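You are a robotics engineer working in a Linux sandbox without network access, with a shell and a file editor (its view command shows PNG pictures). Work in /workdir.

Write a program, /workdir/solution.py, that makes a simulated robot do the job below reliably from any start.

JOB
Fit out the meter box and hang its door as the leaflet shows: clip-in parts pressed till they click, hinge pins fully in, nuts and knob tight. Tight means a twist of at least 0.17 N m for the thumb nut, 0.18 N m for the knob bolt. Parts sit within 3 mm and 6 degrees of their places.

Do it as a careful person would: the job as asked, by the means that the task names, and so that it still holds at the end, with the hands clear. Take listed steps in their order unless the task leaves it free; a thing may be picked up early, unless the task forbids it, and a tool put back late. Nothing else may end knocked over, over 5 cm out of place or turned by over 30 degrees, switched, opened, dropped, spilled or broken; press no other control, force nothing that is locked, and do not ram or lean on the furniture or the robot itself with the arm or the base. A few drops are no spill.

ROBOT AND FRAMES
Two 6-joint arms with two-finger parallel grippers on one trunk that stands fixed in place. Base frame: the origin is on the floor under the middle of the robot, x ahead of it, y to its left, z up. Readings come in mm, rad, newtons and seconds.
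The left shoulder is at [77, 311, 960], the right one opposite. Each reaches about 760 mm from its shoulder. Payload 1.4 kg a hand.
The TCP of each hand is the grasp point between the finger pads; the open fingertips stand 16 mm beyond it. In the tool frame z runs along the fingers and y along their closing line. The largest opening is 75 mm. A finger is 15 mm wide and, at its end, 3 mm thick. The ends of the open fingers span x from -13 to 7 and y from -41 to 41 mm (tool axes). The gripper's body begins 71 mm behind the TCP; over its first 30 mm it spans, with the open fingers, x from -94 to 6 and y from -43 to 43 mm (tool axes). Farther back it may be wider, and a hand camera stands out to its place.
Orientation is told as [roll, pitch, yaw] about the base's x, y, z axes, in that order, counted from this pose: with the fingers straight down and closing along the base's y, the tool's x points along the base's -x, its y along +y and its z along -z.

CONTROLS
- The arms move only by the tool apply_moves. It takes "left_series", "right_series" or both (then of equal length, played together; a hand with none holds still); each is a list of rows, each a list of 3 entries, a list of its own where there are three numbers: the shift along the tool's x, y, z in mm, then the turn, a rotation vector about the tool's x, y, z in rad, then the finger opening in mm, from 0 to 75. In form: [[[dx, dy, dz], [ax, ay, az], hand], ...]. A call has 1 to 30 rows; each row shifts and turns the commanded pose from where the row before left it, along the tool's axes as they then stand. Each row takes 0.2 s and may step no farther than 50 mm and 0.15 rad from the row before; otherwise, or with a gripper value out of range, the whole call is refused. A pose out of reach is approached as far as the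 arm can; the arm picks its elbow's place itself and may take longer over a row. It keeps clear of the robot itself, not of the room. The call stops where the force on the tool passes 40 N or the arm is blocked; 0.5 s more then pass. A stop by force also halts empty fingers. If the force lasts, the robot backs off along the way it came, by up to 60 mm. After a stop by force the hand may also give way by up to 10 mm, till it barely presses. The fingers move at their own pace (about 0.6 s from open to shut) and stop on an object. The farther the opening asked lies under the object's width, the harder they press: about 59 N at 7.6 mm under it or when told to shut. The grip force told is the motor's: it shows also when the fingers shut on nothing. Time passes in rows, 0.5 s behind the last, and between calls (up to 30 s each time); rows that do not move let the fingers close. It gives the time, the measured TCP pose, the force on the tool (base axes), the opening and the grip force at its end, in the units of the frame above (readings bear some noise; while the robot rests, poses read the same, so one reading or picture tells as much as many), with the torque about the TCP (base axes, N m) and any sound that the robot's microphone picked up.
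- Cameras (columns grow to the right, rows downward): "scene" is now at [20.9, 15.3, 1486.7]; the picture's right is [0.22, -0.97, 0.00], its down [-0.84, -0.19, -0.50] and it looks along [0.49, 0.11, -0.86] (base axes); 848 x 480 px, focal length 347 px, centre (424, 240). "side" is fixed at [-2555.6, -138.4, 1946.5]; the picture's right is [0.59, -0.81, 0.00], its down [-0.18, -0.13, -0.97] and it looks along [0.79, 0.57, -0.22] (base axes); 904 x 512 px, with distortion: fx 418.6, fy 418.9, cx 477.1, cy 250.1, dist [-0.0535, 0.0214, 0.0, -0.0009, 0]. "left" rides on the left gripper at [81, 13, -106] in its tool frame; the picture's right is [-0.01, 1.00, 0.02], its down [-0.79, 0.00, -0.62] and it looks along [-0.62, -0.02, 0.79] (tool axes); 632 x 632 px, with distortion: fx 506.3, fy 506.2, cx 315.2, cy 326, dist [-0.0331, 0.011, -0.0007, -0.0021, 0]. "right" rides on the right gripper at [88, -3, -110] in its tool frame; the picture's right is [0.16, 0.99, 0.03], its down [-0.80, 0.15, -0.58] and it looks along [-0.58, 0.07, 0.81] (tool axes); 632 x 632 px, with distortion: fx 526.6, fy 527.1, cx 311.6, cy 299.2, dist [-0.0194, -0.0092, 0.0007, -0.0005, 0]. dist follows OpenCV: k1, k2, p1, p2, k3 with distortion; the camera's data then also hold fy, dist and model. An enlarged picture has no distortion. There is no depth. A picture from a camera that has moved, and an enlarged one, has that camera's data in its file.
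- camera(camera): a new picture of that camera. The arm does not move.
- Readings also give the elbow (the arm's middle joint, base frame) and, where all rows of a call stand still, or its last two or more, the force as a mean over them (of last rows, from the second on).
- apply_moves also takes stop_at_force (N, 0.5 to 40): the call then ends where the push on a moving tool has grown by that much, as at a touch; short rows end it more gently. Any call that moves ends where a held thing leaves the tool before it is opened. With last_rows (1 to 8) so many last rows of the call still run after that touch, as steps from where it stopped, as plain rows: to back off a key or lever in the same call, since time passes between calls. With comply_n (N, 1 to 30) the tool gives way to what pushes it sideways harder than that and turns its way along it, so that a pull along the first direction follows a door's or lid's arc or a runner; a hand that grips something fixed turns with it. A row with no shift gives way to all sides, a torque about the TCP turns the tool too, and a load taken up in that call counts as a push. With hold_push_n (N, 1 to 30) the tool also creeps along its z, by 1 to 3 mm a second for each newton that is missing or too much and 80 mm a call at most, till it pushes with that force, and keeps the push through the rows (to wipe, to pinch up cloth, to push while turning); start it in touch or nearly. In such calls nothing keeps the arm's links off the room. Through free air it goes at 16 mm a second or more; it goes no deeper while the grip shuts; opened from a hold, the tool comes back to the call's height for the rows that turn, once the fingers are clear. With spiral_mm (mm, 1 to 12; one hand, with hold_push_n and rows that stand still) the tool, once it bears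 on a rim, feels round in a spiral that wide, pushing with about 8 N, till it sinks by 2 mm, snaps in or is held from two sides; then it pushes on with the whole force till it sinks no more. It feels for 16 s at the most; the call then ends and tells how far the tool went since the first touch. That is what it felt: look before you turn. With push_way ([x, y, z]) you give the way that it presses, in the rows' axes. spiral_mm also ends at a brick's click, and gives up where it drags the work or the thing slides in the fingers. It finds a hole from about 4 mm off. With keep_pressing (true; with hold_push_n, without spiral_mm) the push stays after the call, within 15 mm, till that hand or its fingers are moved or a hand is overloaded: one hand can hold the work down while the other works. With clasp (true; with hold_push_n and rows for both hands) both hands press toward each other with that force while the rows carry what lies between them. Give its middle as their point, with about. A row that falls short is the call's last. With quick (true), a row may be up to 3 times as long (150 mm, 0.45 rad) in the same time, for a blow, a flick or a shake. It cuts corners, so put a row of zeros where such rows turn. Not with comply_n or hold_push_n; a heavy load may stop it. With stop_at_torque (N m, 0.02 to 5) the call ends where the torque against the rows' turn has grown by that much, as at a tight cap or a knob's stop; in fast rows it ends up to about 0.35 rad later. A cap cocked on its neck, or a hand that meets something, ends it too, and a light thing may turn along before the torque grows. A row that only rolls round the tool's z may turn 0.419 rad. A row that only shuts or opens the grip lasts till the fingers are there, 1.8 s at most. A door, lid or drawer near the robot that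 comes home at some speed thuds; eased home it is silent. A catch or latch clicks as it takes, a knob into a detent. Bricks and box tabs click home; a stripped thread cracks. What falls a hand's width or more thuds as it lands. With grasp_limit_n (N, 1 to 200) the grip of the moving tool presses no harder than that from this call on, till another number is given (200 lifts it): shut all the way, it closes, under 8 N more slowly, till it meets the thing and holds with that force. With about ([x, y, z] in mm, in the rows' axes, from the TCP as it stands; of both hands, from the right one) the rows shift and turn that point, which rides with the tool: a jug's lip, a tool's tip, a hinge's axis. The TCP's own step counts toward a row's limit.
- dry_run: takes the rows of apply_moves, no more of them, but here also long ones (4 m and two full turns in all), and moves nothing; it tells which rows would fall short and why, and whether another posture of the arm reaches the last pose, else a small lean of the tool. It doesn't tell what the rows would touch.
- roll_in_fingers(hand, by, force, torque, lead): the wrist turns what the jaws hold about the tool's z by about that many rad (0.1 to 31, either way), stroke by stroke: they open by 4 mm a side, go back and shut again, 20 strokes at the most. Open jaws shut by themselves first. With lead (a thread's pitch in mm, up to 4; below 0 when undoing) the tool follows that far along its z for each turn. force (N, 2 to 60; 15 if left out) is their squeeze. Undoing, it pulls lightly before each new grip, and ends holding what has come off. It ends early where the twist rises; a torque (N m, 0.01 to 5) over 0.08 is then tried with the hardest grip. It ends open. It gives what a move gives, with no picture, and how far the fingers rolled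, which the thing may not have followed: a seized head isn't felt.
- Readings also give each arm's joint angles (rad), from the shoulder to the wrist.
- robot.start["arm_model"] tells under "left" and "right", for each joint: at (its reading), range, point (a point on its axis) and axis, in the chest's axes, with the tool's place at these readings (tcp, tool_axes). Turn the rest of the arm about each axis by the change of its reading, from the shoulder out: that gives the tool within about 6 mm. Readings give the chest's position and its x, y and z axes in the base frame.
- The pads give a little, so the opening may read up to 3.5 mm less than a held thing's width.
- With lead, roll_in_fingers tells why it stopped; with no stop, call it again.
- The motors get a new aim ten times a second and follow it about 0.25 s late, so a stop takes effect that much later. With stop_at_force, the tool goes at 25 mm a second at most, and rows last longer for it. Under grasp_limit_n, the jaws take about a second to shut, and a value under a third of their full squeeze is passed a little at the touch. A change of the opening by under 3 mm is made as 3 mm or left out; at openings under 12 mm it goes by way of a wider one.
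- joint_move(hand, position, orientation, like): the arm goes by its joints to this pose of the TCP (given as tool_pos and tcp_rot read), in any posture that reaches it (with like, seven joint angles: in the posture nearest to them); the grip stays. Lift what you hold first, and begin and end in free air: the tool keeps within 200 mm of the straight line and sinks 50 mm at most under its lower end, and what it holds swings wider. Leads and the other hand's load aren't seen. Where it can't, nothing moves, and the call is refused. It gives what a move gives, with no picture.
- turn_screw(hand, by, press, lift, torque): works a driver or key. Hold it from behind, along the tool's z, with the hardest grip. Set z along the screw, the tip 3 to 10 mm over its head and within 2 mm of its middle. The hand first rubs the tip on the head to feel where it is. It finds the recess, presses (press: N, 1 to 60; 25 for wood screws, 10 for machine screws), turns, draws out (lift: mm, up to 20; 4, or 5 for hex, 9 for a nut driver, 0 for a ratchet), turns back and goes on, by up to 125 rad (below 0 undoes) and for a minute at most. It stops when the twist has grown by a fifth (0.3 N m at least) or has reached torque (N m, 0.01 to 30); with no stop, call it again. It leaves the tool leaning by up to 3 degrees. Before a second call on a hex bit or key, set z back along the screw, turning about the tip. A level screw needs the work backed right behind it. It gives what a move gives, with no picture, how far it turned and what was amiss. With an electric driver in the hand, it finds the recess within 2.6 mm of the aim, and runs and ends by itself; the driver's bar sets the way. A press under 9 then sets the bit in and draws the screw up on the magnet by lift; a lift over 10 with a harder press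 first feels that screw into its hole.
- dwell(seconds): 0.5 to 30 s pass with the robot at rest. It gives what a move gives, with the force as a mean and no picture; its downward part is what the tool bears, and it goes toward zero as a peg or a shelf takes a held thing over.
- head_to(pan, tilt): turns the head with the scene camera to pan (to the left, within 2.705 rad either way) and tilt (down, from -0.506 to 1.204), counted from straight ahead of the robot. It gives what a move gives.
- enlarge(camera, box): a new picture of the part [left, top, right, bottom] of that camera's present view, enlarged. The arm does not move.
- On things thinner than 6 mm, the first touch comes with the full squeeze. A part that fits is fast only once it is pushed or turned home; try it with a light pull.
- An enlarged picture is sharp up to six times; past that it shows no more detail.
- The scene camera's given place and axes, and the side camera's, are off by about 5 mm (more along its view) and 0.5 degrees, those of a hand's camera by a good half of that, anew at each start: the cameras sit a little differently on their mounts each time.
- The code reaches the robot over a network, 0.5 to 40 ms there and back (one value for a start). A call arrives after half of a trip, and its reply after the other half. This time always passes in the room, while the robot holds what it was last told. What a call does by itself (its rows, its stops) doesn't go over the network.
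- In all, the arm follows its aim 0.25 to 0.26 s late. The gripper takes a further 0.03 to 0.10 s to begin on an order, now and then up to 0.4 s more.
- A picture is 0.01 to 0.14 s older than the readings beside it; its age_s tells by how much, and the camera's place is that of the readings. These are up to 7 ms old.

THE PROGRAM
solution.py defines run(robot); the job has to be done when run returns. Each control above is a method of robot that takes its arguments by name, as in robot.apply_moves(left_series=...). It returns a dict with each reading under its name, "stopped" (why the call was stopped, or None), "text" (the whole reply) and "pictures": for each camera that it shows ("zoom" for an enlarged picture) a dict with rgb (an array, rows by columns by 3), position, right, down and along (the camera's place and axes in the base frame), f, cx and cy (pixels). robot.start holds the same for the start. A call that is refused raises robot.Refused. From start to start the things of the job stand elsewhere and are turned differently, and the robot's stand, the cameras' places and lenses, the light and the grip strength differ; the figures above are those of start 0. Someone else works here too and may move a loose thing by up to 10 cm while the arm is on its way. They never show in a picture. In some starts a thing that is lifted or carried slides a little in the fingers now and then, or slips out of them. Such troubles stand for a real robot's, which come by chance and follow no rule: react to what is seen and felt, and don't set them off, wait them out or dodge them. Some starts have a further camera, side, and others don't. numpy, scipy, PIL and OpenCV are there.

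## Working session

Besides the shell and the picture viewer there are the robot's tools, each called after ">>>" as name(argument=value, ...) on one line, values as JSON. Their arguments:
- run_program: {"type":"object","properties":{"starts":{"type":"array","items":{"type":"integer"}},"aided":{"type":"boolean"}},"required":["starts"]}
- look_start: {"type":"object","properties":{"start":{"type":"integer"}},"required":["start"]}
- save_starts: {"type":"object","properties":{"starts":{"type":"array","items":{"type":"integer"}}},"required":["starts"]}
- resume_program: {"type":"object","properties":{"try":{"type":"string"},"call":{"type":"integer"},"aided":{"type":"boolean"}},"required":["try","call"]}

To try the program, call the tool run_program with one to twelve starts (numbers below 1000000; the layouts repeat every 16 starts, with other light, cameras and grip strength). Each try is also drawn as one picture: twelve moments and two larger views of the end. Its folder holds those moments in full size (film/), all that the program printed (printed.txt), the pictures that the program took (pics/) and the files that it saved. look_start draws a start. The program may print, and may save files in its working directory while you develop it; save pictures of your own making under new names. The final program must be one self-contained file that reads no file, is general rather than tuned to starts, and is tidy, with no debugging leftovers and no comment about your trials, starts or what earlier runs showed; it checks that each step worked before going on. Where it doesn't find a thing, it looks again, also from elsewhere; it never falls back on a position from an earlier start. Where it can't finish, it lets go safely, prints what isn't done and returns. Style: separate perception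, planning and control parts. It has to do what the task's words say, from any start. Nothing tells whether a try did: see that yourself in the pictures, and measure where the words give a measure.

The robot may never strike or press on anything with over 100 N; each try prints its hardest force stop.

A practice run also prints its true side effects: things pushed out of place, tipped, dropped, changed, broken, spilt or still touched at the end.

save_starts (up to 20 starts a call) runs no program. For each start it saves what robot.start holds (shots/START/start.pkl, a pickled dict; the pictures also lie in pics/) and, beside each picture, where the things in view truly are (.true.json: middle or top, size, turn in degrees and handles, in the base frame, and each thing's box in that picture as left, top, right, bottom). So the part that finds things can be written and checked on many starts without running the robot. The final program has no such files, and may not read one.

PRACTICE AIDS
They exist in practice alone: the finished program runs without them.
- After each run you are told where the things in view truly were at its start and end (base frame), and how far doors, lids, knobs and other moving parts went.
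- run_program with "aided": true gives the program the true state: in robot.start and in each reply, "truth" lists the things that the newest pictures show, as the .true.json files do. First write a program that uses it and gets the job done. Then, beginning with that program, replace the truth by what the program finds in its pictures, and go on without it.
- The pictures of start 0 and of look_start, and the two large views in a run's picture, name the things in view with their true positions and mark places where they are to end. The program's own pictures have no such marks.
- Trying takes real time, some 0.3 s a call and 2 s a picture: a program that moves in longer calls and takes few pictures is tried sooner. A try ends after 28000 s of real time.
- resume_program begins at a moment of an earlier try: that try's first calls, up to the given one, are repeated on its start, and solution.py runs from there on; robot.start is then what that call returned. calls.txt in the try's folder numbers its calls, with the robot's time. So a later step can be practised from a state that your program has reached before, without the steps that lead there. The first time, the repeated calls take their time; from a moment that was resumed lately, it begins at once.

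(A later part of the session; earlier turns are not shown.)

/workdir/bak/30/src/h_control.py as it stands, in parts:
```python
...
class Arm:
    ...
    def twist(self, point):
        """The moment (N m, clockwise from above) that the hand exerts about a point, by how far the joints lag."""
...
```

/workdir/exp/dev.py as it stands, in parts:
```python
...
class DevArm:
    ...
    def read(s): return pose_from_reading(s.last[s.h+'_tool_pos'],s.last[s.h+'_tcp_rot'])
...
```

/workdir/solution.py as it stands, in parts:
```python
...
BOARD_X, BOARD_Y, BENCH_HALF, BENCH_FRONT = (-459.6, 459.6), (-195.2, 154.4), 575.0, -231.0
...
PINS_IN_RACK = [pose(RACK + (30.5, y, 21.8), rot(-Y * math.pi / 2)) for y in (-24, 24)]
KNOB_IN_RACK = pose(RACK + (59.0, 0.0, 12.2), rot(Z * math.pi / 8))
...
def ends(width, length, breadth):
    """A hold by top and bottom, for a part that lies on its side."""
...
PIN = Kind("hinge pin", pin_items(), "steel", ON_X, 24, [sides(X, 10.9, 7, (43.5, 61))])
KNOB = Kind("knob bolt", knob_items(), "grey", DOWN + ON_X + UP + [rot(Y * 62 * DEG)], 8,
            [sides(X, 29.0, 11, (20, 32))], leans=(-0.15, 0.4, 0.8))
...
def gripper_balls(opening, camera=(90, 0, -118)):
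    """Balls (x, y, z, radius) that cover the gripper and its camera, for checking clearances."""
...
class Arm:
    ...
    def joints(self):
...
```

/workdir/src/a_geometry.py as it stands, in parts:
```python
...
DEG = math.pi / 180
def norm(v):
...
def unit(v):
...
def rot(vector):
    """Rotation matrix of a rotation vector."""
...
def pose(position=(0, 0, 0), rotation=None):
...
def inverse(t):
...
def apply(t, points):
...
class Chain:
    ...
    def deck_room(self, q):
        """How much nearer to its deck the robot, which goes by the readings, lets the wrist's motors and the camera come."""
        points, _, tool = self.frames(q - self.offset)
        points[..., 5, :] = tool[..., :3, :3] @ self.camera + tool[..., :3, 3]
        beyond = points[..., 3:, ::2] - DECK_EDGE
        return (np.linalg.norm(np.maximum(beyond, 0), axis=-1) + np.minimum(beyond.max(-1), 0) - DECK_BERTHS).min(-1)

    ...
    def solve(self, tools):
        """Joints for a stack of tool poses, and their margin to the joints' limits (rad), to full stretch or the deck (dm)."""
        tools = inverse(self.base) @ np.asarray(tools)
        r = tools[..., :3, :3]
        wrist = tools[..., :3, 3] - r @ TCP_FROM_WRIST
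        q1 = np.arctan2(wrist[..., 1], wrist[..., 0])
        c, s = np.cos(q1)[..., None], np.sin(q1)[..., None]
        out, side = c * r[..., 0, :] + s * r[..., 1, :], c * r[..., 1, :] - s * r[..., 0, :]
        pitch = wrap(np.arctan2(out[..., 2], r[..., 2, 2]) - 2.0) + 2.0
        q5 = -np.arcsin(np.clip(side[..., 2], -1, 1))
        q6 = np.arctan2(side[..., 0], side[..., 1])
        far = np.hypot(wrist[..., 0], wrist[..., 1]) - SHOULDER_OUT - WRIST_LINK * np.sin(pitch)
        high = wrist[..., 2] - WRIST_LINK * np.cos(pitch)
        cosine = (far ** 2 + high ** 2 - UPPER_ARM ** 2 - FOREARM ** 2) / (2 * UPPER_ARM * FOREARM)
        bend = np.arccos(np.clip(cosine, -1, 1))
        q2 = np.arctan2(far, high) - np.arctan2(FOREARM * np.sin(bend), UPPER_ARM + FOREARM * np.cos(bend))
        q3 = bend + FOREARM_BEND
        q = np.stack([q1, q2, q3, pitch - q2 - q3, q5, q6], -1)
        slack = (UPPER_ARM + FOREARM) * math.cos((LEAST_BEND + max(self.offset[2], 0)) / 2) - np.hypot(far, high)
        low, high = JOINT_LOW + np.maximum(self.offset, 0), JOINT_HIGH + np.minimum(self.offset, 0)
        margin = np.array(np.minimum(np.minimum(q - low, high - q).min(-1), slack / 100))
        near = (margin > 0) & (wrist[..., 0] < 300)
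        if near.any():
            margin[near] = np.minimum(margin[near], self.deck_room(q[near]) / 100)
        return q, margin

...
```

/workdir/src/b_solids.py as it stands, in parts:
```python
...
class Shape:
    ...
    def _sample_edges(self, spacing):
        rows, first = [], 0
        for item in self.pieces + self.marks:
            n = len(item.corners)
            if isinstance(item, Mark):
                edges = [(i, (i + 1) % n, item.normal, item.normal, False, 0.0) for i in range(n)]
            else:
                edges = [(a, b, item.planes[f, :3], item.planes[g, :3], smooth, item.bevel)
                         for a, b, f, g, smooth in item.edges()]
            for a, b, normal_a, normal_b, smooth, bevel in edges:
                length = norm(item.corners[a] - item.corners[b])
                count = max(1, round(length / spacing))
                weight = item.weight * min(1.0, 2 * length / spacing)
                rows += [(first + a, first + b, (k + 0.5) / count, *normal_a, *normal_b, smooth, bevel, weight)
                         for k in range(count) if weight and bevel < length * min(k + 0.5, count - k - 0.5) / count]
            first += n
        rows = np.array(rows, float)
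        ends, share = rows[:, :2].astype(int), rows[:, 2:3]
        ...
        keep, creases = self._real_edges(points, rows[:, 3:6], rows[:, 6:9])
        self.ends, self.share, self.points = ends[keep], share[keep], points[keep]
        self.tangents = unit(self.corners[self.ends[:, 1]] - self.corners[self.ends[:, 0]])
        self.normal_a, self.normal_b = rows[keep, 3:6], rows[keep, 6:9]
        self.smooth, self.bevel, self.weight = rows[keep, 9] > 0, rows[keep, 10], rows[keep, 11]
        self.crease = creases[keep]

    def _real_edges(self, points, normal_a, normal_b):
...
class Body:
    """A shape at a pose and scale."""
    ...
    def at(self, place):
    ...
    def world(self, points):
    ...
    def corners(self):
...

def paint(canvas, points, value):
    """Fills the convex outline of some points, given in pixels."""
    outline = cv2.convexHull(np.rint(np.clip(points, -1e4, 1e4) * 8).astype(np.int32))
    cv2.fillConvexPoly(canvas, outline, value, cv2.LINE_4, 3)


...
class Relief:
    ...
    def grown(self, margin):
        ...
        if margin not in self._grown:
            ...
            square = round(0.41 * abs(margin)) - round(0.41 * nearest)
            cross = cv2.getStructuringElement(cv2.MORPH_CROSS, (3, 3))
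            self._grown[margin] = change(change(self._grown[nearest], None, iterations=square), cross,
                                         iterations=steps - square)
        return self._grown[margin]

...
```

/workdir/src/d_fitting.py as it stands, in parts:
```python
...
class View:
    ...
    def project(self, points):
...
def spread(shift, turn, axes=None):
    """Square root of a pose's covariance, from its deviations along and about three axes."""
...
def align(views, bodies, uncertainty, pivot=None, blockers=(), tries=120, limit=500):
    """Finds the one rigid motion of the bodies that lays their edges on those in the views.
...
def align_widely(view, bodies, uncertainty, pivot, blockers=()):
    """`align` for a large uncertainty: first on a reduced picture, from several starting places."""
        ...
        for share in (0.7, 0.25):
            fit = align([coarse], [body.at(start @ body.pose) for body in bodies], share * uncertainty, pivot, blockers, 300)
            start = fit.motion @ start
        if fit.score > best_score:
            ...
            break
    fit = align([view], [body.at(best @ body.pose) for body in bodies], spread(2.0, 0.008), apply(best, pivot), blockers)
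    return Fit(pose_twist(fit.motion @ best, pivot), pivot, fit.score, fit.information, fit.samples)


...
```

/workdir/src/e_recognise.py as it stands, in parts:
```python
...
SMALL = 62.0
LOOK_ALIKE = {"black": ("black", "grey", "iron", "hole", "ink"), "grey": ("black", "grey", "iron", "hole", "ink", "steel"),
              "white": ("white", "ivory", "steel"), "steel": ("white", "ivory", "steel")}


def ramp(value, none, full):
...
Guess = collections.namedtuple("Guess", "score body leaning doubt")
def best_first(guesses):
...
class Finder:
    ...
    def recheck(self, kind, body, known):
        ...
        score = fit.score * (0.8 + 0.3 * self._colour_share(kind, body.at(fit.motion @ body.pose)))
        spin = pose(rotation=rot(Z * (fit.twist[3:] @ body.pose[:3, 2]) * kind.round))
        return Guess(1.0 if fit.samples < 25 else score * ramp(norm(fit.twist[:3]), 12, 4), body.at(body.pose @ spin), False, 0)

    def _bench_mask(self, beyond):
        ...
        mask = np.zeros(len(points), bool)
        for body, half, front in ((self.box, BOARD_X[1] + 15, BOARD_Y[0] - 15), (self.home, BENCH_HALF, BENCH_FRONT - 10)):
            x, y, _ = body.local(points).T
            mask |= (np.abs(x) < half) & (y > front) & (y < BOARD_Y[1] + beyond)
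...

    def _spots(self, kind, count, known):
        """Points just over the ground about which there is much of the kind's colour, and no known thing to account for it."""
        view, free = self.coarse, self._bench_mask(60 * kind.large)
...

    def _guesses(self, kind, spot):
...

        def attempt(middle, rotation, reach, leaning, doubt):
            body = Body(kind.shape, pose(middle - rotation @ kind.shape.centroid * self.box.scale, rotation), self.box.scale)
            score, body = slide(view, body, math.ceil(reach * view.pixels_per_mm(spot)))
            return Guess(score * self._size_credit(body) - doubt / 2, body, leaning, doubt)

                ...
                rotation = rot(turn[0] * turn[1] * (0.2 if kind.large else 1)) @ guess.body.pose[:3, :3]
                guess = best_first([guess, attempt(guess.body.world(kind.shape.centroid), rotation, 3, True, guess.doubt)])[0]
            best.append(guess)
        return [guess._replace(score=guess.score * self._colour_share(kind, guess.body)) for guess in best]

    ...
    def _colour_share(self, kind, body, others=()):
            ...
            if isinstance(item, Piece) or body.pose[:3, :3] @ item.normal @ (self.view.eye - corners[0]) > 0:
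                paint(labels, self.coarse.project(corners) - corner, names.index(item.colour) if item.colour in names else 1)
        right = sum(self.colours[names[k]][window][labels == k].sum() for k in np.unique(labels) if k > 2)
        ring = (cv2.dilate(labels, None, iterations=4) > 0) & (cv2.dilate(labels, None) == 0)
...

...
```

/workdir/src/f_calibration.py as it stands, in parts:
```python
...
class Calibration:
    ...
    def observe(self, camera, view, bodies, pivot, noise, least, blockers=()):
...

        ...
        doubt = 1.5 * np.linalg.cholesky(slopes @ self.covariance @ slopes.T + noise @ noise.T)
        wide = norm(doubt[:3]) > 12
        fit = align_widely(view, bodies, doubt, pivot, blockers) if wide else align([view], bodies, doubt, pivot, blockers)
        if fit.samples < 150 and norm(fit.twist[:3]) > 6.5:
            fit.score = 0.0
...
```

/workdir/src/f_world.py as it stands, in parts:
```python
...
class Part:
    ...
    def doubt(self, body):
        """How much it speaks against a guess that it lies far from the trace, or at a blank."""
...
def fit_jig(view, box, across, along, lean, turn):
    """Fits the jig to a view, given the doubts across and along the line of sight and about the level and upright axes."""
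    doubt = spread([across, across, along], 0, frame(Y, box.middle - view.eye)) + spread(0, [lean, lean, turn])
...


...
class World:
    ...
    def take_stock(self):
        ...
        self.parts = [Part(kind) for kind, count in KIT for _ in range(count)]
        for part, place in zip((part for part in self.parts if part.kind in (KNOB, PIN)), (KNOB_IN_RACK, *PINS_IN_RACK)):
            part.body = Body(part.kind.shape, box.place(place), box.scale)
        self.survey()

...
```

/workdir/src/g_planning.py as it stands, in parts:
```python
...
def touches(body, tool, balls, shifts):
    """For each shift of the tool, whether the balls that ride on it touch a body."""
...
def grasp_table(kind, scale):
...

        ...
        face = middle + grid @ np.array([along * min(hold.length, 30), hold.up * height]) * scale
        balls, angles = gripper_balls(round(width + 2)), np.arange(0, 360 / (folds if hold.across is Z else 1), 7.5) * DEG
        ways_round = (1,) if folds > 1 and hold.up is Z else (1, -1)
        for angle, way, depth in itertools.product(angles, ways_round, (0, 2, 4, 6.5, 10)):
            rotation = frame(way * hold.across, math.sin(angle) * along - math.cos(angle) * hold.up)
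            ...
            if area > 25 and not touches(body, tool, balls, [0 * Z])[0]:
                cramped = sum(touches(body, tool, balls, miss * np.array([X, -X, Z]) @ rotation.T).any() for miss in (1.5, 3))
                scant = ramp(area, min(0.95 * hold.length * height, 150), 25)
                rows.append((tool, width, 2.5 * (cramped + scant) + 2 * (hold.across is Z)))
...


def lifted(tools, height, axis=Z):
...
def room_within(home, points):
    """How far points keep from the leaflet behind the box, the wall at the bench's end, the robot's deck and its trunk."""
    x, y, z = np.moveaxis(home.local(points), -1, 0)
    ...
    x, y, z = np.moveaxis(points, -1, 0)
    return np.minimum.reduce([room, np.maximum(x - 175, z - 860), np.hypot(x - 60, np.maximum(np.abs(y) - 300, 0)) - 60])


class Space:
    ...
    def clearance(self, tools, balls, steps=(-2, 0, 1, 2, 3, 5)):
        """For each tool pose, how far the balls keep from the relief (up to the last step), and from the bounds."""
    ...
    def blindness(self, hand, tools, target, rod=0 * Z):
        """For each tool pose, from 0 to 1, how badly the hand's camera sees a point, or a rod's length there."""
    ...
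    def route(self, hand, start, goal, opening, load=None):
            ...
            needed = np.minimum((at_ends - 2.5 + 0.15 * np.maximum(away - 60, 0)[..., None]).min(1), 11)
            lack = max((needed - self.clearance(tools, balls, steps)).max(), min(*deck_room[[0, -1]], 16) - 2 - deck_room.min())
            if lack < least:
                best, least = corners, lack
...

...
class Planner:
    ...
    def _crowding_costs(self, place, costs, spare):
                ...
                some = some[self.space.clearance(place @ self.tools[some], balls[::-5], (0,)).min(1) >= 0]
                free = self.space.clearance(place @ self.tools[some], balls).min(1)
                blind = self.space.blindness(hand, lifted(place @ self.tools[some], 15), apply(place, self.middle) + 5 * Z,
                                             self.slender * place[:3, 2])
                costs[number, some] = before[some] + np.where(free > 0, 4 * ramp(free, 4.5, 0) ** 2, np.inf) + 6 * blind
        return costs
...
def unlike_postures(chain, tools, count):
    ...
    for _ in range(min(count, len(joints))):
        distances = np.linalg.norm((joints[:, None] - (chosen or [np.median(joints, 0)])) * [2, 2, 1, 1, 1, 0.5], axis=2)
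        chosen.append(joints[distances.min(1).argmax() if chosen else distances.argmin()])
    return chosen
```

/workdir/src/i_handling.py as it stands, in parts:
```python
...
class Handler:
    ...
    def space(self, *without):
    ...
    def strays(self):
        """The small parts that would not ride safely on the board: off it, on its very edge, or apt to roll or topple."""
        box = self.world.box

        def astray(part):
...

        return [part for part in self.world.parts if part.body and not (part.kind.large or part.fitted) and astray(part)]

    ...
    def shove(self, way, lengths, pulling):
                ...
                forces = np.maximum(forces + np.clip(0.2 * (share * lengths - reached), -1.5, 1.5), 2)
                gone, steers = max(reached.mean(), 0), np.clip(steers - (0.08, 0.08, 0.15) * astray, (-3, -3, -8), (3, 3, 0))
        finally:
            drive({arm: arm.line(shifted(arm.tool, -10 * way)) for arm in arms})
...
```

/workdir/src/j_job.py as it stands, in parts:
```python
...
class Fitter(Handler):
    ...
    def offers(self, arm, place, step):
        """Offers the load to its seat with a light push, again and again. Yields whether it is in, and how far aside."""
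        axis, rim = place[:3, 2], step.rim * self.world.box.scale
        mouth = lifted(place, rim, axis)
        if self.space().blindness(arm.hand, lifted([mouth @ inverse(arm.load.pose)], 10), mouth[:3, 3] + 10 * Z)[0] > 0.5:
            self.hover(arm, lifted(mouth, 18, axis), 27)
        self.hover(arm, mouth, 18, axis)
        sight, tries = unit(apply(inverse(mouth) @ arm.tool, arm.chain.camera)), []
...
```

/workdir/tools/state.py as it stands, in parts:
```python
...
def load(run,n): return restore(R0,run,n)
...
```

```bash
cd /workdir && cat > /tmp/tidy.py <<'EOF'
from tools.ed import *
A='src/a_geometry.py'
sub(A,'"""How much nearer to its deck the robot, which goes by the readings, lets the wrist\'s motors and the camera come."""',
      '"""How much nearer to its deck the robot, going by its readings, lets the wrist and the camera come."""')
sub(A,'''"""Joints for a stack of tool poses, and their margin to the joints' limits (rad), to full stretch or the deck (dm)."""''',
      '''"""Joints for a stack of tool poses, and their margin to the limits (rad), full stretch or the deck (dm)."""''')
B='src/b_solids.py'
sub(B,'''        self.ends, self.share, self.points = ends[keep], share[keep], points[keep]
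        self.tangents = unit(self.corners[self.ends[:, 1]] - self.corners[self.ends[:, 0]])
''','''        self.points, self.crease = points[keep], creases[keep]
        self.tangents = unit(self.corners[ends[keep, 1]] - self.corners[ends[keep, 0]])
''')
sub(B,'        self.crease = creases[keep]\n','')
sub(B,'\n\n\n\ndef paint','\n\n\ndef paint')
sub(B,'''            cross = cv2.getStructuringElement(cv2.MORPH_CROSS, (3, 3))
            self._grown[margin] = change(change(self._grown[nearest], None, iterations=square), cross,
                                         iterations=steps - square)
''','''            heights = change(self._grown[nearest], None, iterations=square)
            plus = cv2.getStructuringElement(cv2.MORPH_CROSS, (3, 3))
            self._grown[margin] = change(heights, plus, iterations=steps - square)
''')
D='src/d_fitting.py'
sub(D,'''            fit = align([coarse], [body.at(start @ body.pose) for body in bodies], share * uncertainty, pivot, blockers, 300)
''','''            moved = [body.at(start @ body.pose) for body in bodies]
            fit = align([coarse], moved, share * uncertainty, pivot, blockers, 300)
''')
sub(D,'''    fit = align([view], [body.at(best @ body.pose) for body in bodies], spread(2.0, 0.008), apply(best, pivot), blockers)
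''','''    moved = [body.at(best @ body.pose) for body in bodies]
    fit = align([view], moved, spread(2.0, 0.008), apply(best, pivot), blockers)
''')
E='src/e_recognise.py'
sub(E,'''LOOK_ALIKE = {"black": ("black", "grey", "iron", "hole", "ink"), "grey": ("black", "grey", "iron", "hole", "ink", "steel"),
              "white": ("white", "ivory", "steel"), "steel": ("white", "ivory", "steel")}
''','''DARK, PALE = ("black", "grey", "iron", "hole", "ink"), ("white", "ivory", "steel")
LOOK_ALIKE = {"black": DARK, "grey": (*DARK, "steel"), "white": PALE, "steel": PALE}
''')
sub(E,'''        spin = pose(rotation=rot(Z * (fit.twist[3:] @ body.pose[:3, 2]) * kind.round))
        return Guess(1.0 if fit.samples < 25 else score * ramp(norm(fit.twist[:3]), 12, 4), body.at(body.pose @ spin), False, 0)
''','''        spun = body.at(body.pose @ pose(rotation=rot(Z * (fit.twist[3:] @ body.pose[:3, 2]) * kind.round)))
        return Guess(1.0 if fit.samples < 25 else score * ramp(norm(fit.twist[:3]), 12, 4), spun, False, 0)
''')
sub(E,'''        for body, half, front in ((self.box, BOARD_X[1] + 15, BOARD_Y[0] - 15), (self.home, BENCH_HALF, BENCH_FRONT - 10)):
''','''        board, bench = (self.box, BOARD_X[1] + 15, BOARD_Y[0] - 15), (self.home, BENCH_HALF, BENCH_FRONT - 10)
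        for body, half, front in (board, bench):
''')
sub(E,'''"""Points just over the ground about which there is much of the kind's colour, and no known thing to account for it."""''',
      '''"""Points just over the ground with much of the kind's colour that no known thing accounts for."""''')
sub(E,'''            body = Body(kind.shape, pose(middle - rotation @ kind.shape.centroid * self.box.scale, rotation), self.box.scale)
''','''            place = pose(middle - rotation @ kind.shape.centroid * self.box.scale, rotation)
            body = Body(kind.shape, place, self.box.scale)
''')
sub(E,'''                guess = best_first([guess, attempt(guess.body.world(kind.shape.centroid), rotation, 3, True, guess.doubt)])[0]
''','''                middle = guess.body.world(kind.shape.centroid)
                guess = best_first([guess, attempt(middle, rotation, 3, True, guess.doubt)])[0]
''')
sub(E,'''                paint(labels, self.coarse.project(corners) - corner, names.index(item.colour) if item.colour in names else 1)
''','''                label = names.index(item.colour if item.colour in names else "any")
                paint(labels, self.coarse.project(corners) - corner, label)
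''')
sub('src/f_calibration.py','''        wide = norm(doubt[:3]) > 12
        fit = align_widely(view, bodies, doubt, pivot, blockers) if wide else align([view], bodies, doubt, pivot, blockers)
''','''        fit = (align_widely(view, bodies, doubt, pivot, blockers) if norm(doubt[:3]) > 12
               else align([view], bodies, doubt, pivot, blockers))
''')
W='src/f_world.py'
sub(W,'"""Fits the jig to a view, given the doubts across and along the line of sight and about the level and upright axes."""',
      '"""Fits the jig to a view, given the doubts across and along the line of sight, in its lean and in its turn."""')
sub(W,'''        for part, place in zip((part for part in self.parts if part.kind in (KNOB, PIN)), (KNOB_IN_RACK, *PINS_IN_RACK)):
''','''        racked = [part for part in self.parts if part.kind in (KNOB, PIN)]
        for part, place in zip(racked, (KNOB_IN_RACK, *PINS_IN_RACK)):
''')
G='src/g_planning.py'
sub(G,'''        balls, angles = gripper_balls(round(width + 2)), np.arange(0, 360 / (folds if hold.across is Z else 1), 7.5) * DEG
        ways_round = (1,) if folds > 1 and hold.up is Z else (1, -1)
''','''        angles = np.arange(0, 360 / (folds if hold.across is Z else 1), 7.5) * DEG
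        balls, ways_round = gripper_balls(round(width + 2)), (1,) if folds > 1 and hold.up is Z else (1, -1)
''')
sub(G,'''                cramped = sum(touches(body, tool, balls, miss * np.array([X, -X, Z]) @ rotation.T).any() for miss in (1.5, 3))
''','''                misses = np.array([X, -X, Z]) @ rotation.T
                cramped = sum(touches(body, tool, balls, length * misses).any() for length in (1.5, 3))
''')
sub(G,'''"""How far points keep from the leaflet behind the box, the wall at the bench's end, the robot's deck and its trunk."""''',
      '''"""How far points keep from the leaflet, the wall at the bench's end, and the robot's deck and trunk."""''')
sub(G,'''    return np.minimum.reduce([room, np.maximum(x - 175, z - 860), np.hypot(x - 60, np.maximum(np.abs(y) - 300, 0)) - 60])
''','''    deck, trunk = np.maximum(x - 175, z - 860), np.hypot(x - 60, np.maximum(np.abs(y) - 300, 0)) - 60
    return np.minimum.reduce([room, deck, trunk])
''')
sub(G,'''            lack = max((needed - self.clearance(tools, balls, steps)).max(), min(*deck_room[[0, -1]], 16) - 2 - deck_room.min())
''','''            deck_lack = min(*deck_room[[0, -1]], 16) - 2 - deck_room.min()
            lack = max((needed - self.clearance(tools, balls, steps)).max(), deck_lack)
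''')
sub(G,'''                free = self.space.clearance(place @ self.tools[some], balls).min(1)
                blind = self.space.blindness(hand, lifted(place @ self.tools[some], 15), apply(place, self.middle) + 5 * Z,
                                             self.slender * place[:3, 2])
''','''                tools, spot = place @ self.tools[some], apply(place, self.middle) + 5 * Z
                free = self.space.clearance(tools, balls).min(1)
                blind = self.space.blindness(hand, lifted(tools, 15), spot, self.slender * place[:3, 2])
''')
sub(G,'''        distances = np.linalg.norm((joints[:, None] - (chosen or [np.median(joints, 0)])) * [2, 2, 1, 1, 1, 0.5], axis=2)
''','''        turns = joints[:, None] - (chosen or [np.median(joints, 0)])
        distances = np.linalg.norm(turns * [2, 2, 1, 1, 1, 0.5], axis=2)
''')
I='src/i_handling.py'
sub(I,'''        """The small parts that would not ride safely on the board: off it, on its very edge, or apt to roll or topple."""
        box = self.world.box
''','''        """The small parts that would not ride safely on the board: off it, on its edge, or apt to roll or fall."""
        box, parts = self.world.box, self.world.parts
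''')
sub(I,'return [part for part in self.world.parts if part.body and not (part.kind.large','return [part for part in parts if part.body and not (part.kind.large')
sub(I,'''                gone, steers = max(reached.mean(), 0), np.clip(steers - (0.08, 0.08, 0.15) * astray, (-3, -3, -8), (3, 3, 0))
''','''                steers = np.clip(steers - (0.08, 0.08, 0.15) * astray, (-3, -3, -8), (3, 3, 0))
                gone = max(reached.mean(), 0)
''')
J='src/j_job.py'
sub(J,'"""Offers the load to its seat with a light push, again and again. Yields whether it is in, and how far aside."""',
      '"""Offers the load to its seat with a light push, again and again. Yields if it is in, and how far aside."""')
sub(J,'''        mouth = lifted(place, rim, axis)
        if self.space().blindness(arm.hand, lifted([mouth @ inverse(arm.load.pose)], 10), mouth[:3, 3] + 10 * Z)[0] > 0.5:
''','''        mouth = lifted(place, rim, axis)
        tool = mouth @ inverse(arm.load.pose)
        if self.space().blindness(arm.hand, lifted([tool], 10), mouth[:3, 3] + 10 * Z)[0] > 0.5:
''')
import re
for f in ('a_geometry','b_solids','c_models','d_fitting'):
    p=f'/workdir/src/{f}.py'; s=open(p).read().strip('\n')+'\n'
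    open(p,'w').write(('' if f=='a_geometry' else '\n\n')+s)
EOF
grep -n "DARK\|PALE" src/*.py; PYTHONPATH=. python3 /tmp/tidy.py && ./mk.sh && awk 'length>120 {print FILENAME":"FNR": "$0}' src/*.py; python3 /tmp/unused.py; python3 - <<'EOF'
import re
s=open('/workdir/solution.py').read()
print([s[:m.start()].count('\n') for m in re.finditer(r'\n\n\n\n',s)])
print([s[:m.start()].count('\n') for m in re.finditer(r'[^\n=]\n\n(def|class|@)',s)])
EOF
mkdir -p bak/42 && cp src/*.py bak/42/ && ./mk.sh dev3.py
```

```text
unused run
unused __getitem__
[]
[]
```

>>> run_program(starts=[36,33,34,35], aided=true)

```text
start 36: the program ran to its end; ended at 2272 s after 1265 calls; force stops 0; side effects: none; picture: runs/049_start36/film.png
truly, at the start (base frame, mm): fuse board middle [739.0, -382.0, 770.0], turned 104.0 degrees; case door middle [664.0, 287.0, 781.0], turned 91.0 degrees; hinge pin middle [477.0, 349.0, 782.0], turned 92.0 degrees; hinge pin middle [524.0, 348.0, 782.0], turned 92.0 degrees; cable grommet middle [432.0, 11.0, 756.0], turned -21.0 degrees; cable grommet middle [423.0, 179.0, 758.0], turned -88.0 degrees; earth grommet middle [518.0, 141.0, 769.0], turned 36.0 degrees; thumb nut middle [502.0, -41.0, 769.0], turned -164.0 degrees; thumb nut middle [474.0, 33.0, 769.0], turned 72.0 degrees; fuse carrier middle [429.0, -430.0, 763.0], turned 179.0 degrees; fuse carrier middle [461.0, -369.0, 776.0], turned -90.0 degrees; fuse carrier middle [626.0, -404.0, 768.0], turned 65.0 degrees; neutral link middle [494.0, -308.0, 770.0], turned 90.0 degrees; main switch middle [494.0, -431.0, 770.0], turned 144.0 degrees; electric meter middle [575.0, -267.0, 777.0], turned 16.0 degrees; terminal cover middle [598.0, -352.0, 769.0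], turned -139.0 degrees
truly, at the end (base frame, mm): case door middle [636.0, -18.0, 840.0], turned -91.0 degrees; hinge pin middle [739.0, -140.0, 833.0], turned -11.0 degrees; hinge pin middle [742.0, 100.0, 833.0], turned 176.0 degrees; electric meter middle [660.0, 8.0, 801.0], turned -91.0 degrees; sight window middle [676.0, 9.0, 836.0], turned 89.0 degrees; knob bolt middle [549.0, -18.0, 837.0], turned 162.0 degrees
All parts are fitted.
[1265 2272s] home off [-9. -4.] 0.1 3378s real 115s cpu

start 33: the program ran to its end; ended at 2186 s after 1279 calls; force stops 1, the hardest at 40 N; side effects: none; picture: runs/049_start33/film.png
truly, at the start (base frame, mm): fuse board middle [657.0, -399.0, 758.0], turned 86.0 degrees; case door middle [671.0, 210.0, 769.0], turned 77.0 degrees; hinge pin middle [506.0, 290.0, 770.0], turned 86.0 degrees; hinge pin middle [550.0, 284.0, 770.0], turned 12.0 degrees; cable grommet middle [402.0, -128.0, 743.0], turned 7.0 degrees; cable grommet middle [568.0, -240.0, 757.0], turned -157.0 degrees; earth grommet middle [420.0, -52.0, 743.0], turned 128.0 degrees; thumb nut middle [521.0, 109.0, 757.0], turned -51.0 degrees; thumb nut middle [372.0, -370.0, 743.0], turned -119.0 degrees; fuse carrier middle [416.0, -245.0, 756.0], turned 112.0 degrees; fuse carrier middle [397.0, -404.0, 756.0], turned -43.0 degrees; fuse carrier middle [473.0, -385.0, 756.0], turned 53.0 degrees; neutral link middle [435.0, -420.0, 758.0], turned 77.0 degrees; electric meter middle [525.0, -312.0, 765.0], turned -149.0 degrees; terminal cover middle [547.0, -399.0, 757.0], turned 106.0 degrees; sight window middle [475.0, 86.0, 756.0], turned -149.0 degrees
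truly, at the end (base frame, mm): case door middle [620.0, -64.0, 825.0], turned -97.0 degrees; hinge pin middle [705.0, -191.0, 819.0], turned -9.0 degrees; hinge pin middle [734.0, 38.0, 819.0], turned -5.0 degrees; electric meter middle [645.0, -40.0, 788.0], turned -98.0 degrees; sight window middle [661.0, -42.0, 822.0], turned 83.0 degrees; knob bolt middle [538.0, -53.0, 822.0], turned -153.0 degrees
All parts are fitted.
[1212 2114s] TROUBLE stopped in row 3 (left hand): the force on the tool passed its limit at 40 N (the readings are from 
[1279 2186s] home off [-24.  -4.] -0.1 3205s real 116s cpu

start 34: the program ran to its end; ended at 2246 s after 1242 calls; force stops 0; side effects: none; picture: runs/049_start34/film.png
truly, at the start (base frame, mm): fuse board middle [636.0, -176.0, 764.0], turned -89.0 degrees; case door middle [568.0, 402.0, 775.0], turned 91.0 degrees; hinge pin middle [383.0, 464.0, 776.0], turned 90.0 degrees; hinge pin middle [429.0, 466.0, 776.0], turned 90.0 degrees; cable grommet middle [352.0, 235.0, 750.0], turned -92.0 degrees; cable grommet middle [344.0, 182.0, 752.0], turned -85.0 degrees; earth grommet middle [354.0, 59.0, 748.0], turned -165.0 degrees; thumb nut middle [362.0, -36.0, 748.0], turned 102.0 degrees; thumb nut middle [391.0, -80.0, 762.0], turned -62.0 degrees; fuse carrier middle [526.0, -334.0, 761.0], turned 3.0 degrees; fuse carrier middle [420.0, -281.0, 761.0], turned -63.0 degrees; fuse carrier middle [474.0, -251.0, 769.0], turned 132.0 degrees; neutral link middle [430.0, -218.0, 764.0], turned 0.0 degrees; main switch middle [484.0, -302.0, 763.0], turned 38.0 degrees; electric meter middle [513.0, -98.0, 771.0], turned 176.0 degrees; sight window middle [367.0, 291.0, 761.0], turned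 83.0 degrees
truly, at the end (base frame, mm): case door middle [560.0, 105.0, 832.0], turned -87.0 degrees; hinge pin middle [668.0, -8.0, 825.0], turned -174.0 degrees; hinge pin middle [657.0, 226.0, 825.0], turned 14.0 degrees; electric meter middle [582.0, 134.0, 794.0], turned -87.0 degrees; sight window middle [597.0, 135.0, 829.0], turned -88.0 degrees; knob bolt middle [475.0, 101.0, 829.0], turned -97.0 degrees
[248 430s] TROUBLE the fingers shut to 8.9 mm on the 20.1 mm of the earth grommet
[872 1601s] TROUBLE stopped in row 11 (right hand): the held thing left the tool; the commanded pose is now the measured
All parts are fitted.
[1242 2245s] home off [-1. -3.] 0.1 3143s real 130s cpu

start 35: the program ran to its end; ended at 2535 s after 1402 calls; force stops 0; side effects: none; picture: runs/049_start35/film.png
truly, at the start (base frame, mm): fuse board middle [699.0, -147.0, 755.0], turned 90.0 degrees; case door middle [702.0, 416.0, 766.0], turned 93.0 degrees; hinge pin middle [522.0, 494.0, 767.0], turned 89.0 degrees; hinge pin middle [567.0, 491.0, 767.0], turned 89.0 degrees; cable grommet middle [527.0, 287.0, 754.0], turned -99.0 degrees; cable grommet middle [452.0, 200.0, 740.0], turned 154.0 degrees; earth grommet middle [438.0, -44.0, 740.0], turned 29.0 degrees; thumb nut middle [426.0, -179.0, 740.0], turned 4.0 degrees; thumb nut middle [496.0, 27.0, 754.0], turned 89.0 degrees; fuse carrier middle [482.0, 161.0, 753.0], turned -74.0 degrees; fuse carrier middle [454.0, -253.0, 753.0], turned 74.0 degrees; fuse carrier middle [484.0, -189.0, 753.0], turned -87.0 degrees; neutral link middle [508.0, -124.0, 755.0], turned 18.0 degrees; main switch middle [587.0, -238.0, 765.0], turned -84.0 degrees; electric meter middle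 [572.0, -51.0, 762.0], turned -81.0 degrees; terminal cover middle [462.0, -139.0, 754.0], turned 159.0 degrees
truly, at the end (base frame, mm): case door middle [664.0, 125.0, 822.0], turned -92.0 degrees; hinge pin middle [760.0, 7.0, 816.0], turned -179.0 degrees; hinge pin middle [768.0, 236.0, 816.0], turned 178.0 degrees; electric meter middle [687.0, 152.0, 785.0], turned -92.0 degrees; sight window middle [703.0, 151.0, 819.0], turned -92.0 degrees; knob bolt middle [580.0, 128.0, 819.0], turned 172.0 degrees
All parts are fitted.
[1402 2535s] home off [-2.  4.] 1.6 3645s real 121s cpu
```

```bash
cd /workdir/tools; export OMP_NUM_THREADS=1; for s in 33 34 35 36; do echo == $s; grep -h "play\|CHECKPOINT door\|CHECKPOINT hinge\|CHECKPOINT case\|pick hinge" ../runs/049_start$s/log.txt | cut -c1-150; done; cat l.sh; ./l.sh 049_start33 1195 1235 'sight|load '
```

```text
== 33
[901 1557s] CHECKPOINT case door 2281s real 94s cpu
[914 1581s] pick hinge pin left 10.2 reads 8.7 lean 39 grip 51.3 tip [ 0.1  0.  49.1] plan [ 0.   0.  49.1]
[927 1599s]   play 0.6
[932 1604s] CHECKPOINT hinge pin 2354s real 97s cpu
[944 1625s] pick hinge pin left 10.2 reads 8.7 lean 9 grip 51.1 tip [ 0.   0.1 48.2] plan [ 0.   0.  49.1]
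[965 1664s] pick hinge pin right 10.2 reads 9.0 lean 9 grip 50.3 tip [-1.8 -0.2 47.8] plan [ 0.  -0.  49.1]
[982 1693s]   play 1.2
[987 1698s] CHECKPOINT hinge pin 2479s real 102s cpu
== 34
[968 1746s] CHECKPOINT case door 2377s real 113s cpu
[979 1766s] pick hinge pin left 10.4 reads 9.1 lean 37 grip 54.4 tip [ 0.3 -0.2 50.6] plan [ 0.  0. 50.]
[991 1781s]   play 1.6
[996 1786s] CHECKPOINT hinge pin 2440s real 116s cpu
[1004 1797s] pick hinge pin left 10.4 reads 9.1 lean 17 grip 54.5 tip [-0.4  0.1 50.6] plan [ 0.  0. 50.]
[1025 1840s] pick hinge pin right 10.4 reads 9.1 lean 30 grip 53.8 tip [-1.6 -0.4 49.6] plan [ 0. -0. 50.]
[1037 1857s]   play 1.4
[1042 1862s] CHECKPOINT hinge pin 2547s real 120s cpu
== 35
[1076 1943s] CHECKPOINT case door 2679s real 103s cpu
[1088 1963s] pick hinge pin left 10.2 reads 8.7 lean 23 grip 55.8 tip [-0.1 -0.4 49.6] plan [ 0.  -0.  49.1]
[1102 1983s]   play 3.0
[1107 1988s] CHECKPOINT hinge pin 2757s real 106s cpu
[1115 2002s] pick hinge pin left 10.2 reads 9.0 lean 11 grip 55.5 tip [-3.8 -0.9 48.6] plan [-1.9 -0.5 48.8]
[1141 2044s]   play 3.3
[1146 2049s] CHECKPOINT hinge pin 2860s real 109s cpu
== 36
[890 1628s] CHECKPOINT case door 2335s real 93s cpu
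[904 1655s] pick hinge pin left 10.6 reads 9.2 lean 38 grip 55.3 tip [-0.6 -1.1 52.9] plan [ 0.  0. 51.]
[927 1683s]   play 1.2
[932 1688s] CHECKPOINT hinge pin 2430s real 96s cpu
[944 1710s] pick hinge pin left 10.6 reads 9.2 lean 7 grip 54.7 tip [-0.7  0.2 52.8] plan [-0.  0. 51.]
[965 1752s] pick hinge pin right 10.6 reads 9.5 lean 23 grip 54.6 tip [ 0.   1.  49.9] plan [-0.  0. 51.]
[1020 1825s]   play 1.7
[1025 1830s] CHECKPOINT hinge pin 2643s real 104s cpu
#!/bin/bash
awk -v a=$2 -v b=$3 '{n=substr($1,2)+0; if(n>=a&&n<=b) print}' /workdir/runs/$1/log.txt | grep -v "${4:-XXXX}" | sed 's/ [0-9]*s\]/]/; s/  */ /g; s/\[ /[/g' | cut -c1-${W:-130}
[1195] survey missing []
[1198] sight 0.47 n115 [-0.1 0.1 -0.6] [-0. 0.2 0. ]
[1201] sight 0.56 n122 [-0.5 0.3 -0.1] [-0.1 0.1 -0.1]
[1212] NOTE stopped in row 3 (left hand): the force on the tool passed its limit at 40 N (the readings are from after the stop); t
[1212] TROUBLE stopped in row 3 (left hand): the force on the tool passed its limit at 40 N (the readings are from 
[1212] after the stop); the commanded pose is now the measured one <module>:75 run:2843 run:2755 clear_up:2569 <lambda>:2839 persi
[1228] jig 0.49 n726 [0.8 0.8 0. ] [0. 0. -0.1] [533.58 -66.12 756.98 -1.62 0.94]
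[1228] SAVED 3101s real 114s cpu
[1234] jig 0.49 n726 [0.9 0.6 0. ] [0. 0. -0.1] [533.55 -66.31 756.98 -1.62 0.94]
```

View /workdir/runs/049_start33/film.png

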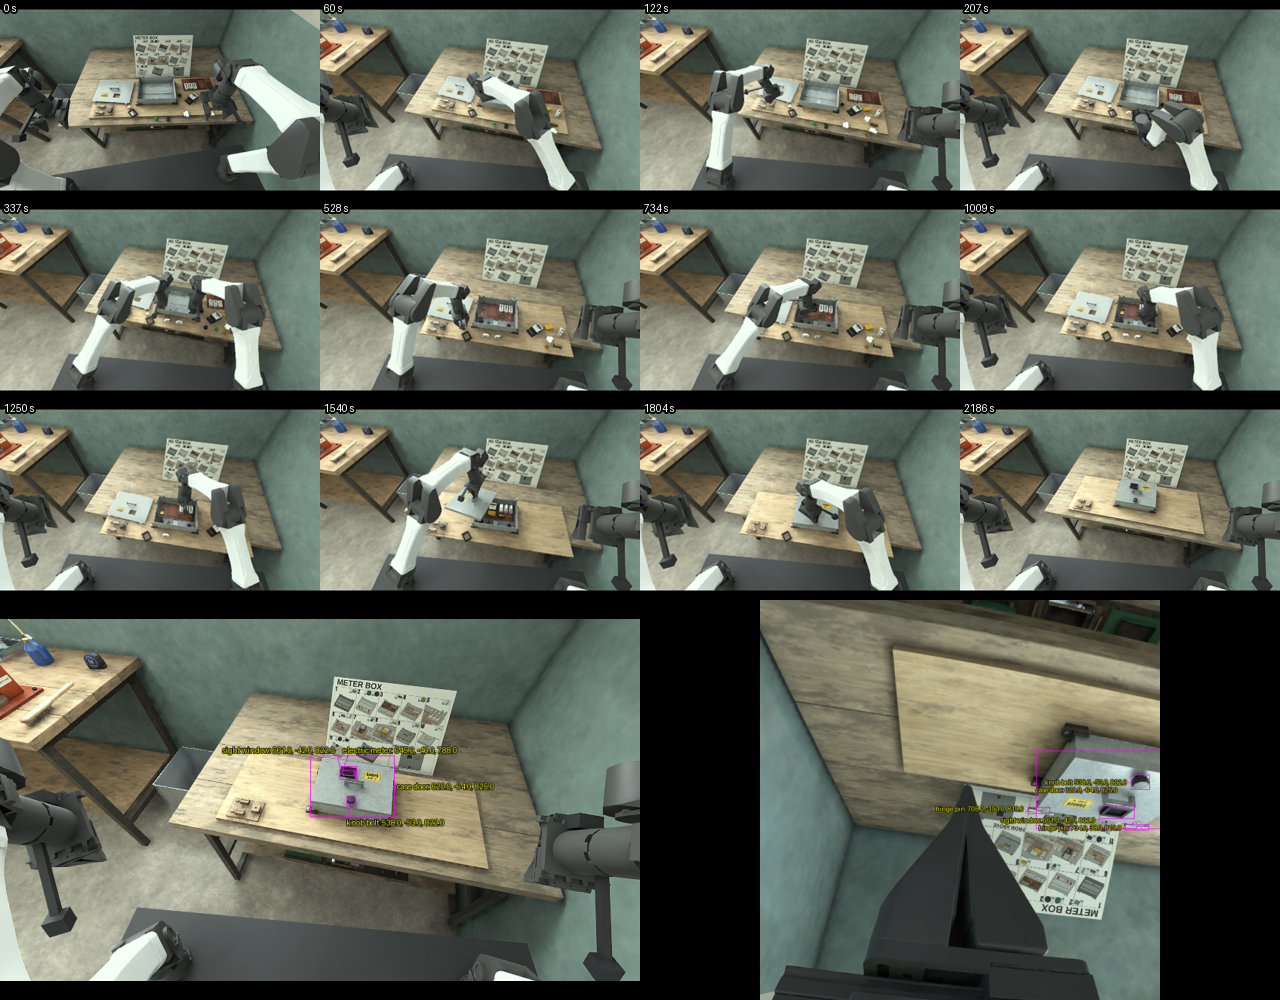

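```bash
cd /workdir/tools; export OMP_NUM_THREADS=1; cat q.py | head -30; python3 q.py 049_start33 1203 1204 1205 1206 1207 1208 1209 1210 1211 1212 | cut -c1-260; W=200 ./l.sh 049_start33 1228 1280 'sight|load '; grep -h "jig" ../runs/049_start33/log.txt | cut -c1-140 | head -5
```

```text
"""q.py RUN n n ...: as-read pose at the last hand picture before call n"""
from state import *
run=sys.argv[1]
st=sorted(int(os.path.basename(x)[5:-4]) for x in glob.glob(f'/workdir/runs/{run}/state*.pkl'))
for n in map(int,sys.argv[2:]):
    h=load(run,max([s for s in st if s<=n] or st[:1]))
    m=max(k for k,f in picmap(run).items() if k<=n and f[-8:] in('left.png','ight.png')); p=pic(run,m); hand=p['name']
    T=camera_pose(p)@inverse(h.calibration.mounts[hand]); q,mg=AS_READ[hand].solve(T); P=AS_READ[hand].frames(q)[0]
    print(m,hand,'tcp',T[:3,3].round(),'cam',np.round(p['position']),'wrist',P[-1].round(),'lean',lean(T),'q',(q/DEG).round(),'margin %.2f'%mg,'off',(h.calibration[hand,'offset']/DEG).round(1))
1201 right tcp [ 342. -151.  823.] cam [ 206. -172.  827.] wrist [ 244. -161.  964.] lean 50 q [ 37.   3. 156. -24.  24.  24.] margin 0.07 off [-0.3  0.7  0.  -2.4 -0.7  2.7]
1201 right tcp [ 342. -151.  823.] cam [ 206. -172.  827.] wrist [ 244. -161.  964.] lean 50 q [ 37.   3. 156. -24.  24.  24.] margin 0.07 off [-0.3  0.7  0.  -2.4 -0.7  2.7]
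1201 right tcp [ 342. -151.  823.] cam [ 206. -172.  827.] wrist [ 244. -161.  964.] lean 50 q [ 37.   3. 156. -24.  24.  24.] margin 0.07 off [-0.3  0.7  0.  -2.4 -0.7  2.7]
1201 right tcp [ 342. -151.  823.] cam [ 206. -172.  827.] wrist [ 244. -161.  964.] lean 50 q [ 37.   3. 156. -24.  24.  24.] margin 0.07 off [-0.3  0.7  0.  -2.4 -0.7  2.7]
1201 right tcp [ 342. -151.  823.] cam [ 206. -172.  827.] wrist [ 244. -161.  964.] lean 50 q [ 37.   3. 156. -24.  24.  24.] margin 0.07 off [-0.3  0.7  0.  -2.4 -0.7  2.7]
1201 right tcp [ 342. -151.  823.] cam [ 206. -172.  827.] wrist [ 244. -161.  964.] lean 50 q [ 37.   3. 156. -24.  24.  24.] margin 0.07 off [-0.3  0.7  0.  -2.4 -0.7  2.7]
1201 right tcp [ 342. -151.  823.] cam [ 206. -172.  827.] wrist [ 244. -161.  964.] lean 50 q [ 37.   3. 156. -24.  24.  24.] margin 0.07 off [-0.3  0.7  0.  -2.4 -0.7  2.7]
1201 right tcp [ 342. -151.  823.] cam [ 206. -172.  827.] wrist [ 244. -161.  964.] lean 50 q [ 37.   3. 156. -24.  24.  24.] margin 0.07 off [-0.3  0.7  0.  -2.4 -0.7  2.7]
1201 right tcp [ 342. -151.  823.] cam [ 206. -172.  827.] wrist [ 244. -161.  964.] lean 50 q [ 37.   3. 156. -24.  24.  24.] margin 0.07 off [-0.3  0.7  0.  -2.4 -0.7  2.7]
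1201 right tcp [ 342. -151.  823.] cam [ 206. -172.  827.] wrist [ 244. -161.  964.] lean 50 q [ 37.   3. 156. -24.  24.  24.] margin 0.07 off [-0.3  0.7  0.  -2.4 -0.7  2.7]
[1228] jig 0.49 n726 [0.8 0.8 0. ] [0. 0. -0.1] [533.58 -66.12 756.98 -1.62 0.94]
[1228] SAVED 3101s real 114s cpu
[1234] jig 0.49 n726 [0.9 0.6 0. ] [0. 0. -0.1] [533.55 -66.31 756.98 -1.62 0.94]
[1246] survey missing []
[1248] sight 0.49 n118 [-0.1 -0.6 -0.4] [-0.1 0.1 -0.1]
[1251] sight 0.53 n132 [0.2 -0.6 -0.5] [-0.1 0.1 -0.1]
[1279] jig 0.46 n729 [1.1 0.6 0. ] [0. 0. -0.1] [621.24 -58.98 756.98 -1.69 0.94]
[1279] CHECKPOINT end 3205s real 116s cpu
[1279] home off [-24. -4.] -0.1 3205s real 116s cpu
[77 140s]    jig 0.64 n1200 [ 0.1 -0.1  0. ] [ 0.  0. -0.] [622.52 -81.59 756.98  -1.69   0.94]
[173 303s]    jig 0.63 n1200 [-0. -0.  0.] [0. 0. 0.] [622.48 -81.61 756.98  -1.69   0.94]
[225 366s]    jig 0.55 n1200 [-0.4 -0.1  0. ] [0. 0. 0.] [472.05 -59.54 756.98  -1.64   0.94]
[234 366s]    jig 0.54 n1200 [-0.5 -0.2  0. ] [0. 0. 0.] [472.04 -59.52 756.98  -1.64   0.94]
[347 522s]    jig 0.52 n1200 [-0.2 -0.5  0. ] [ 0.   0.  -0.1] [471.85 -60.04 756.98  -1.64   0.94]
```

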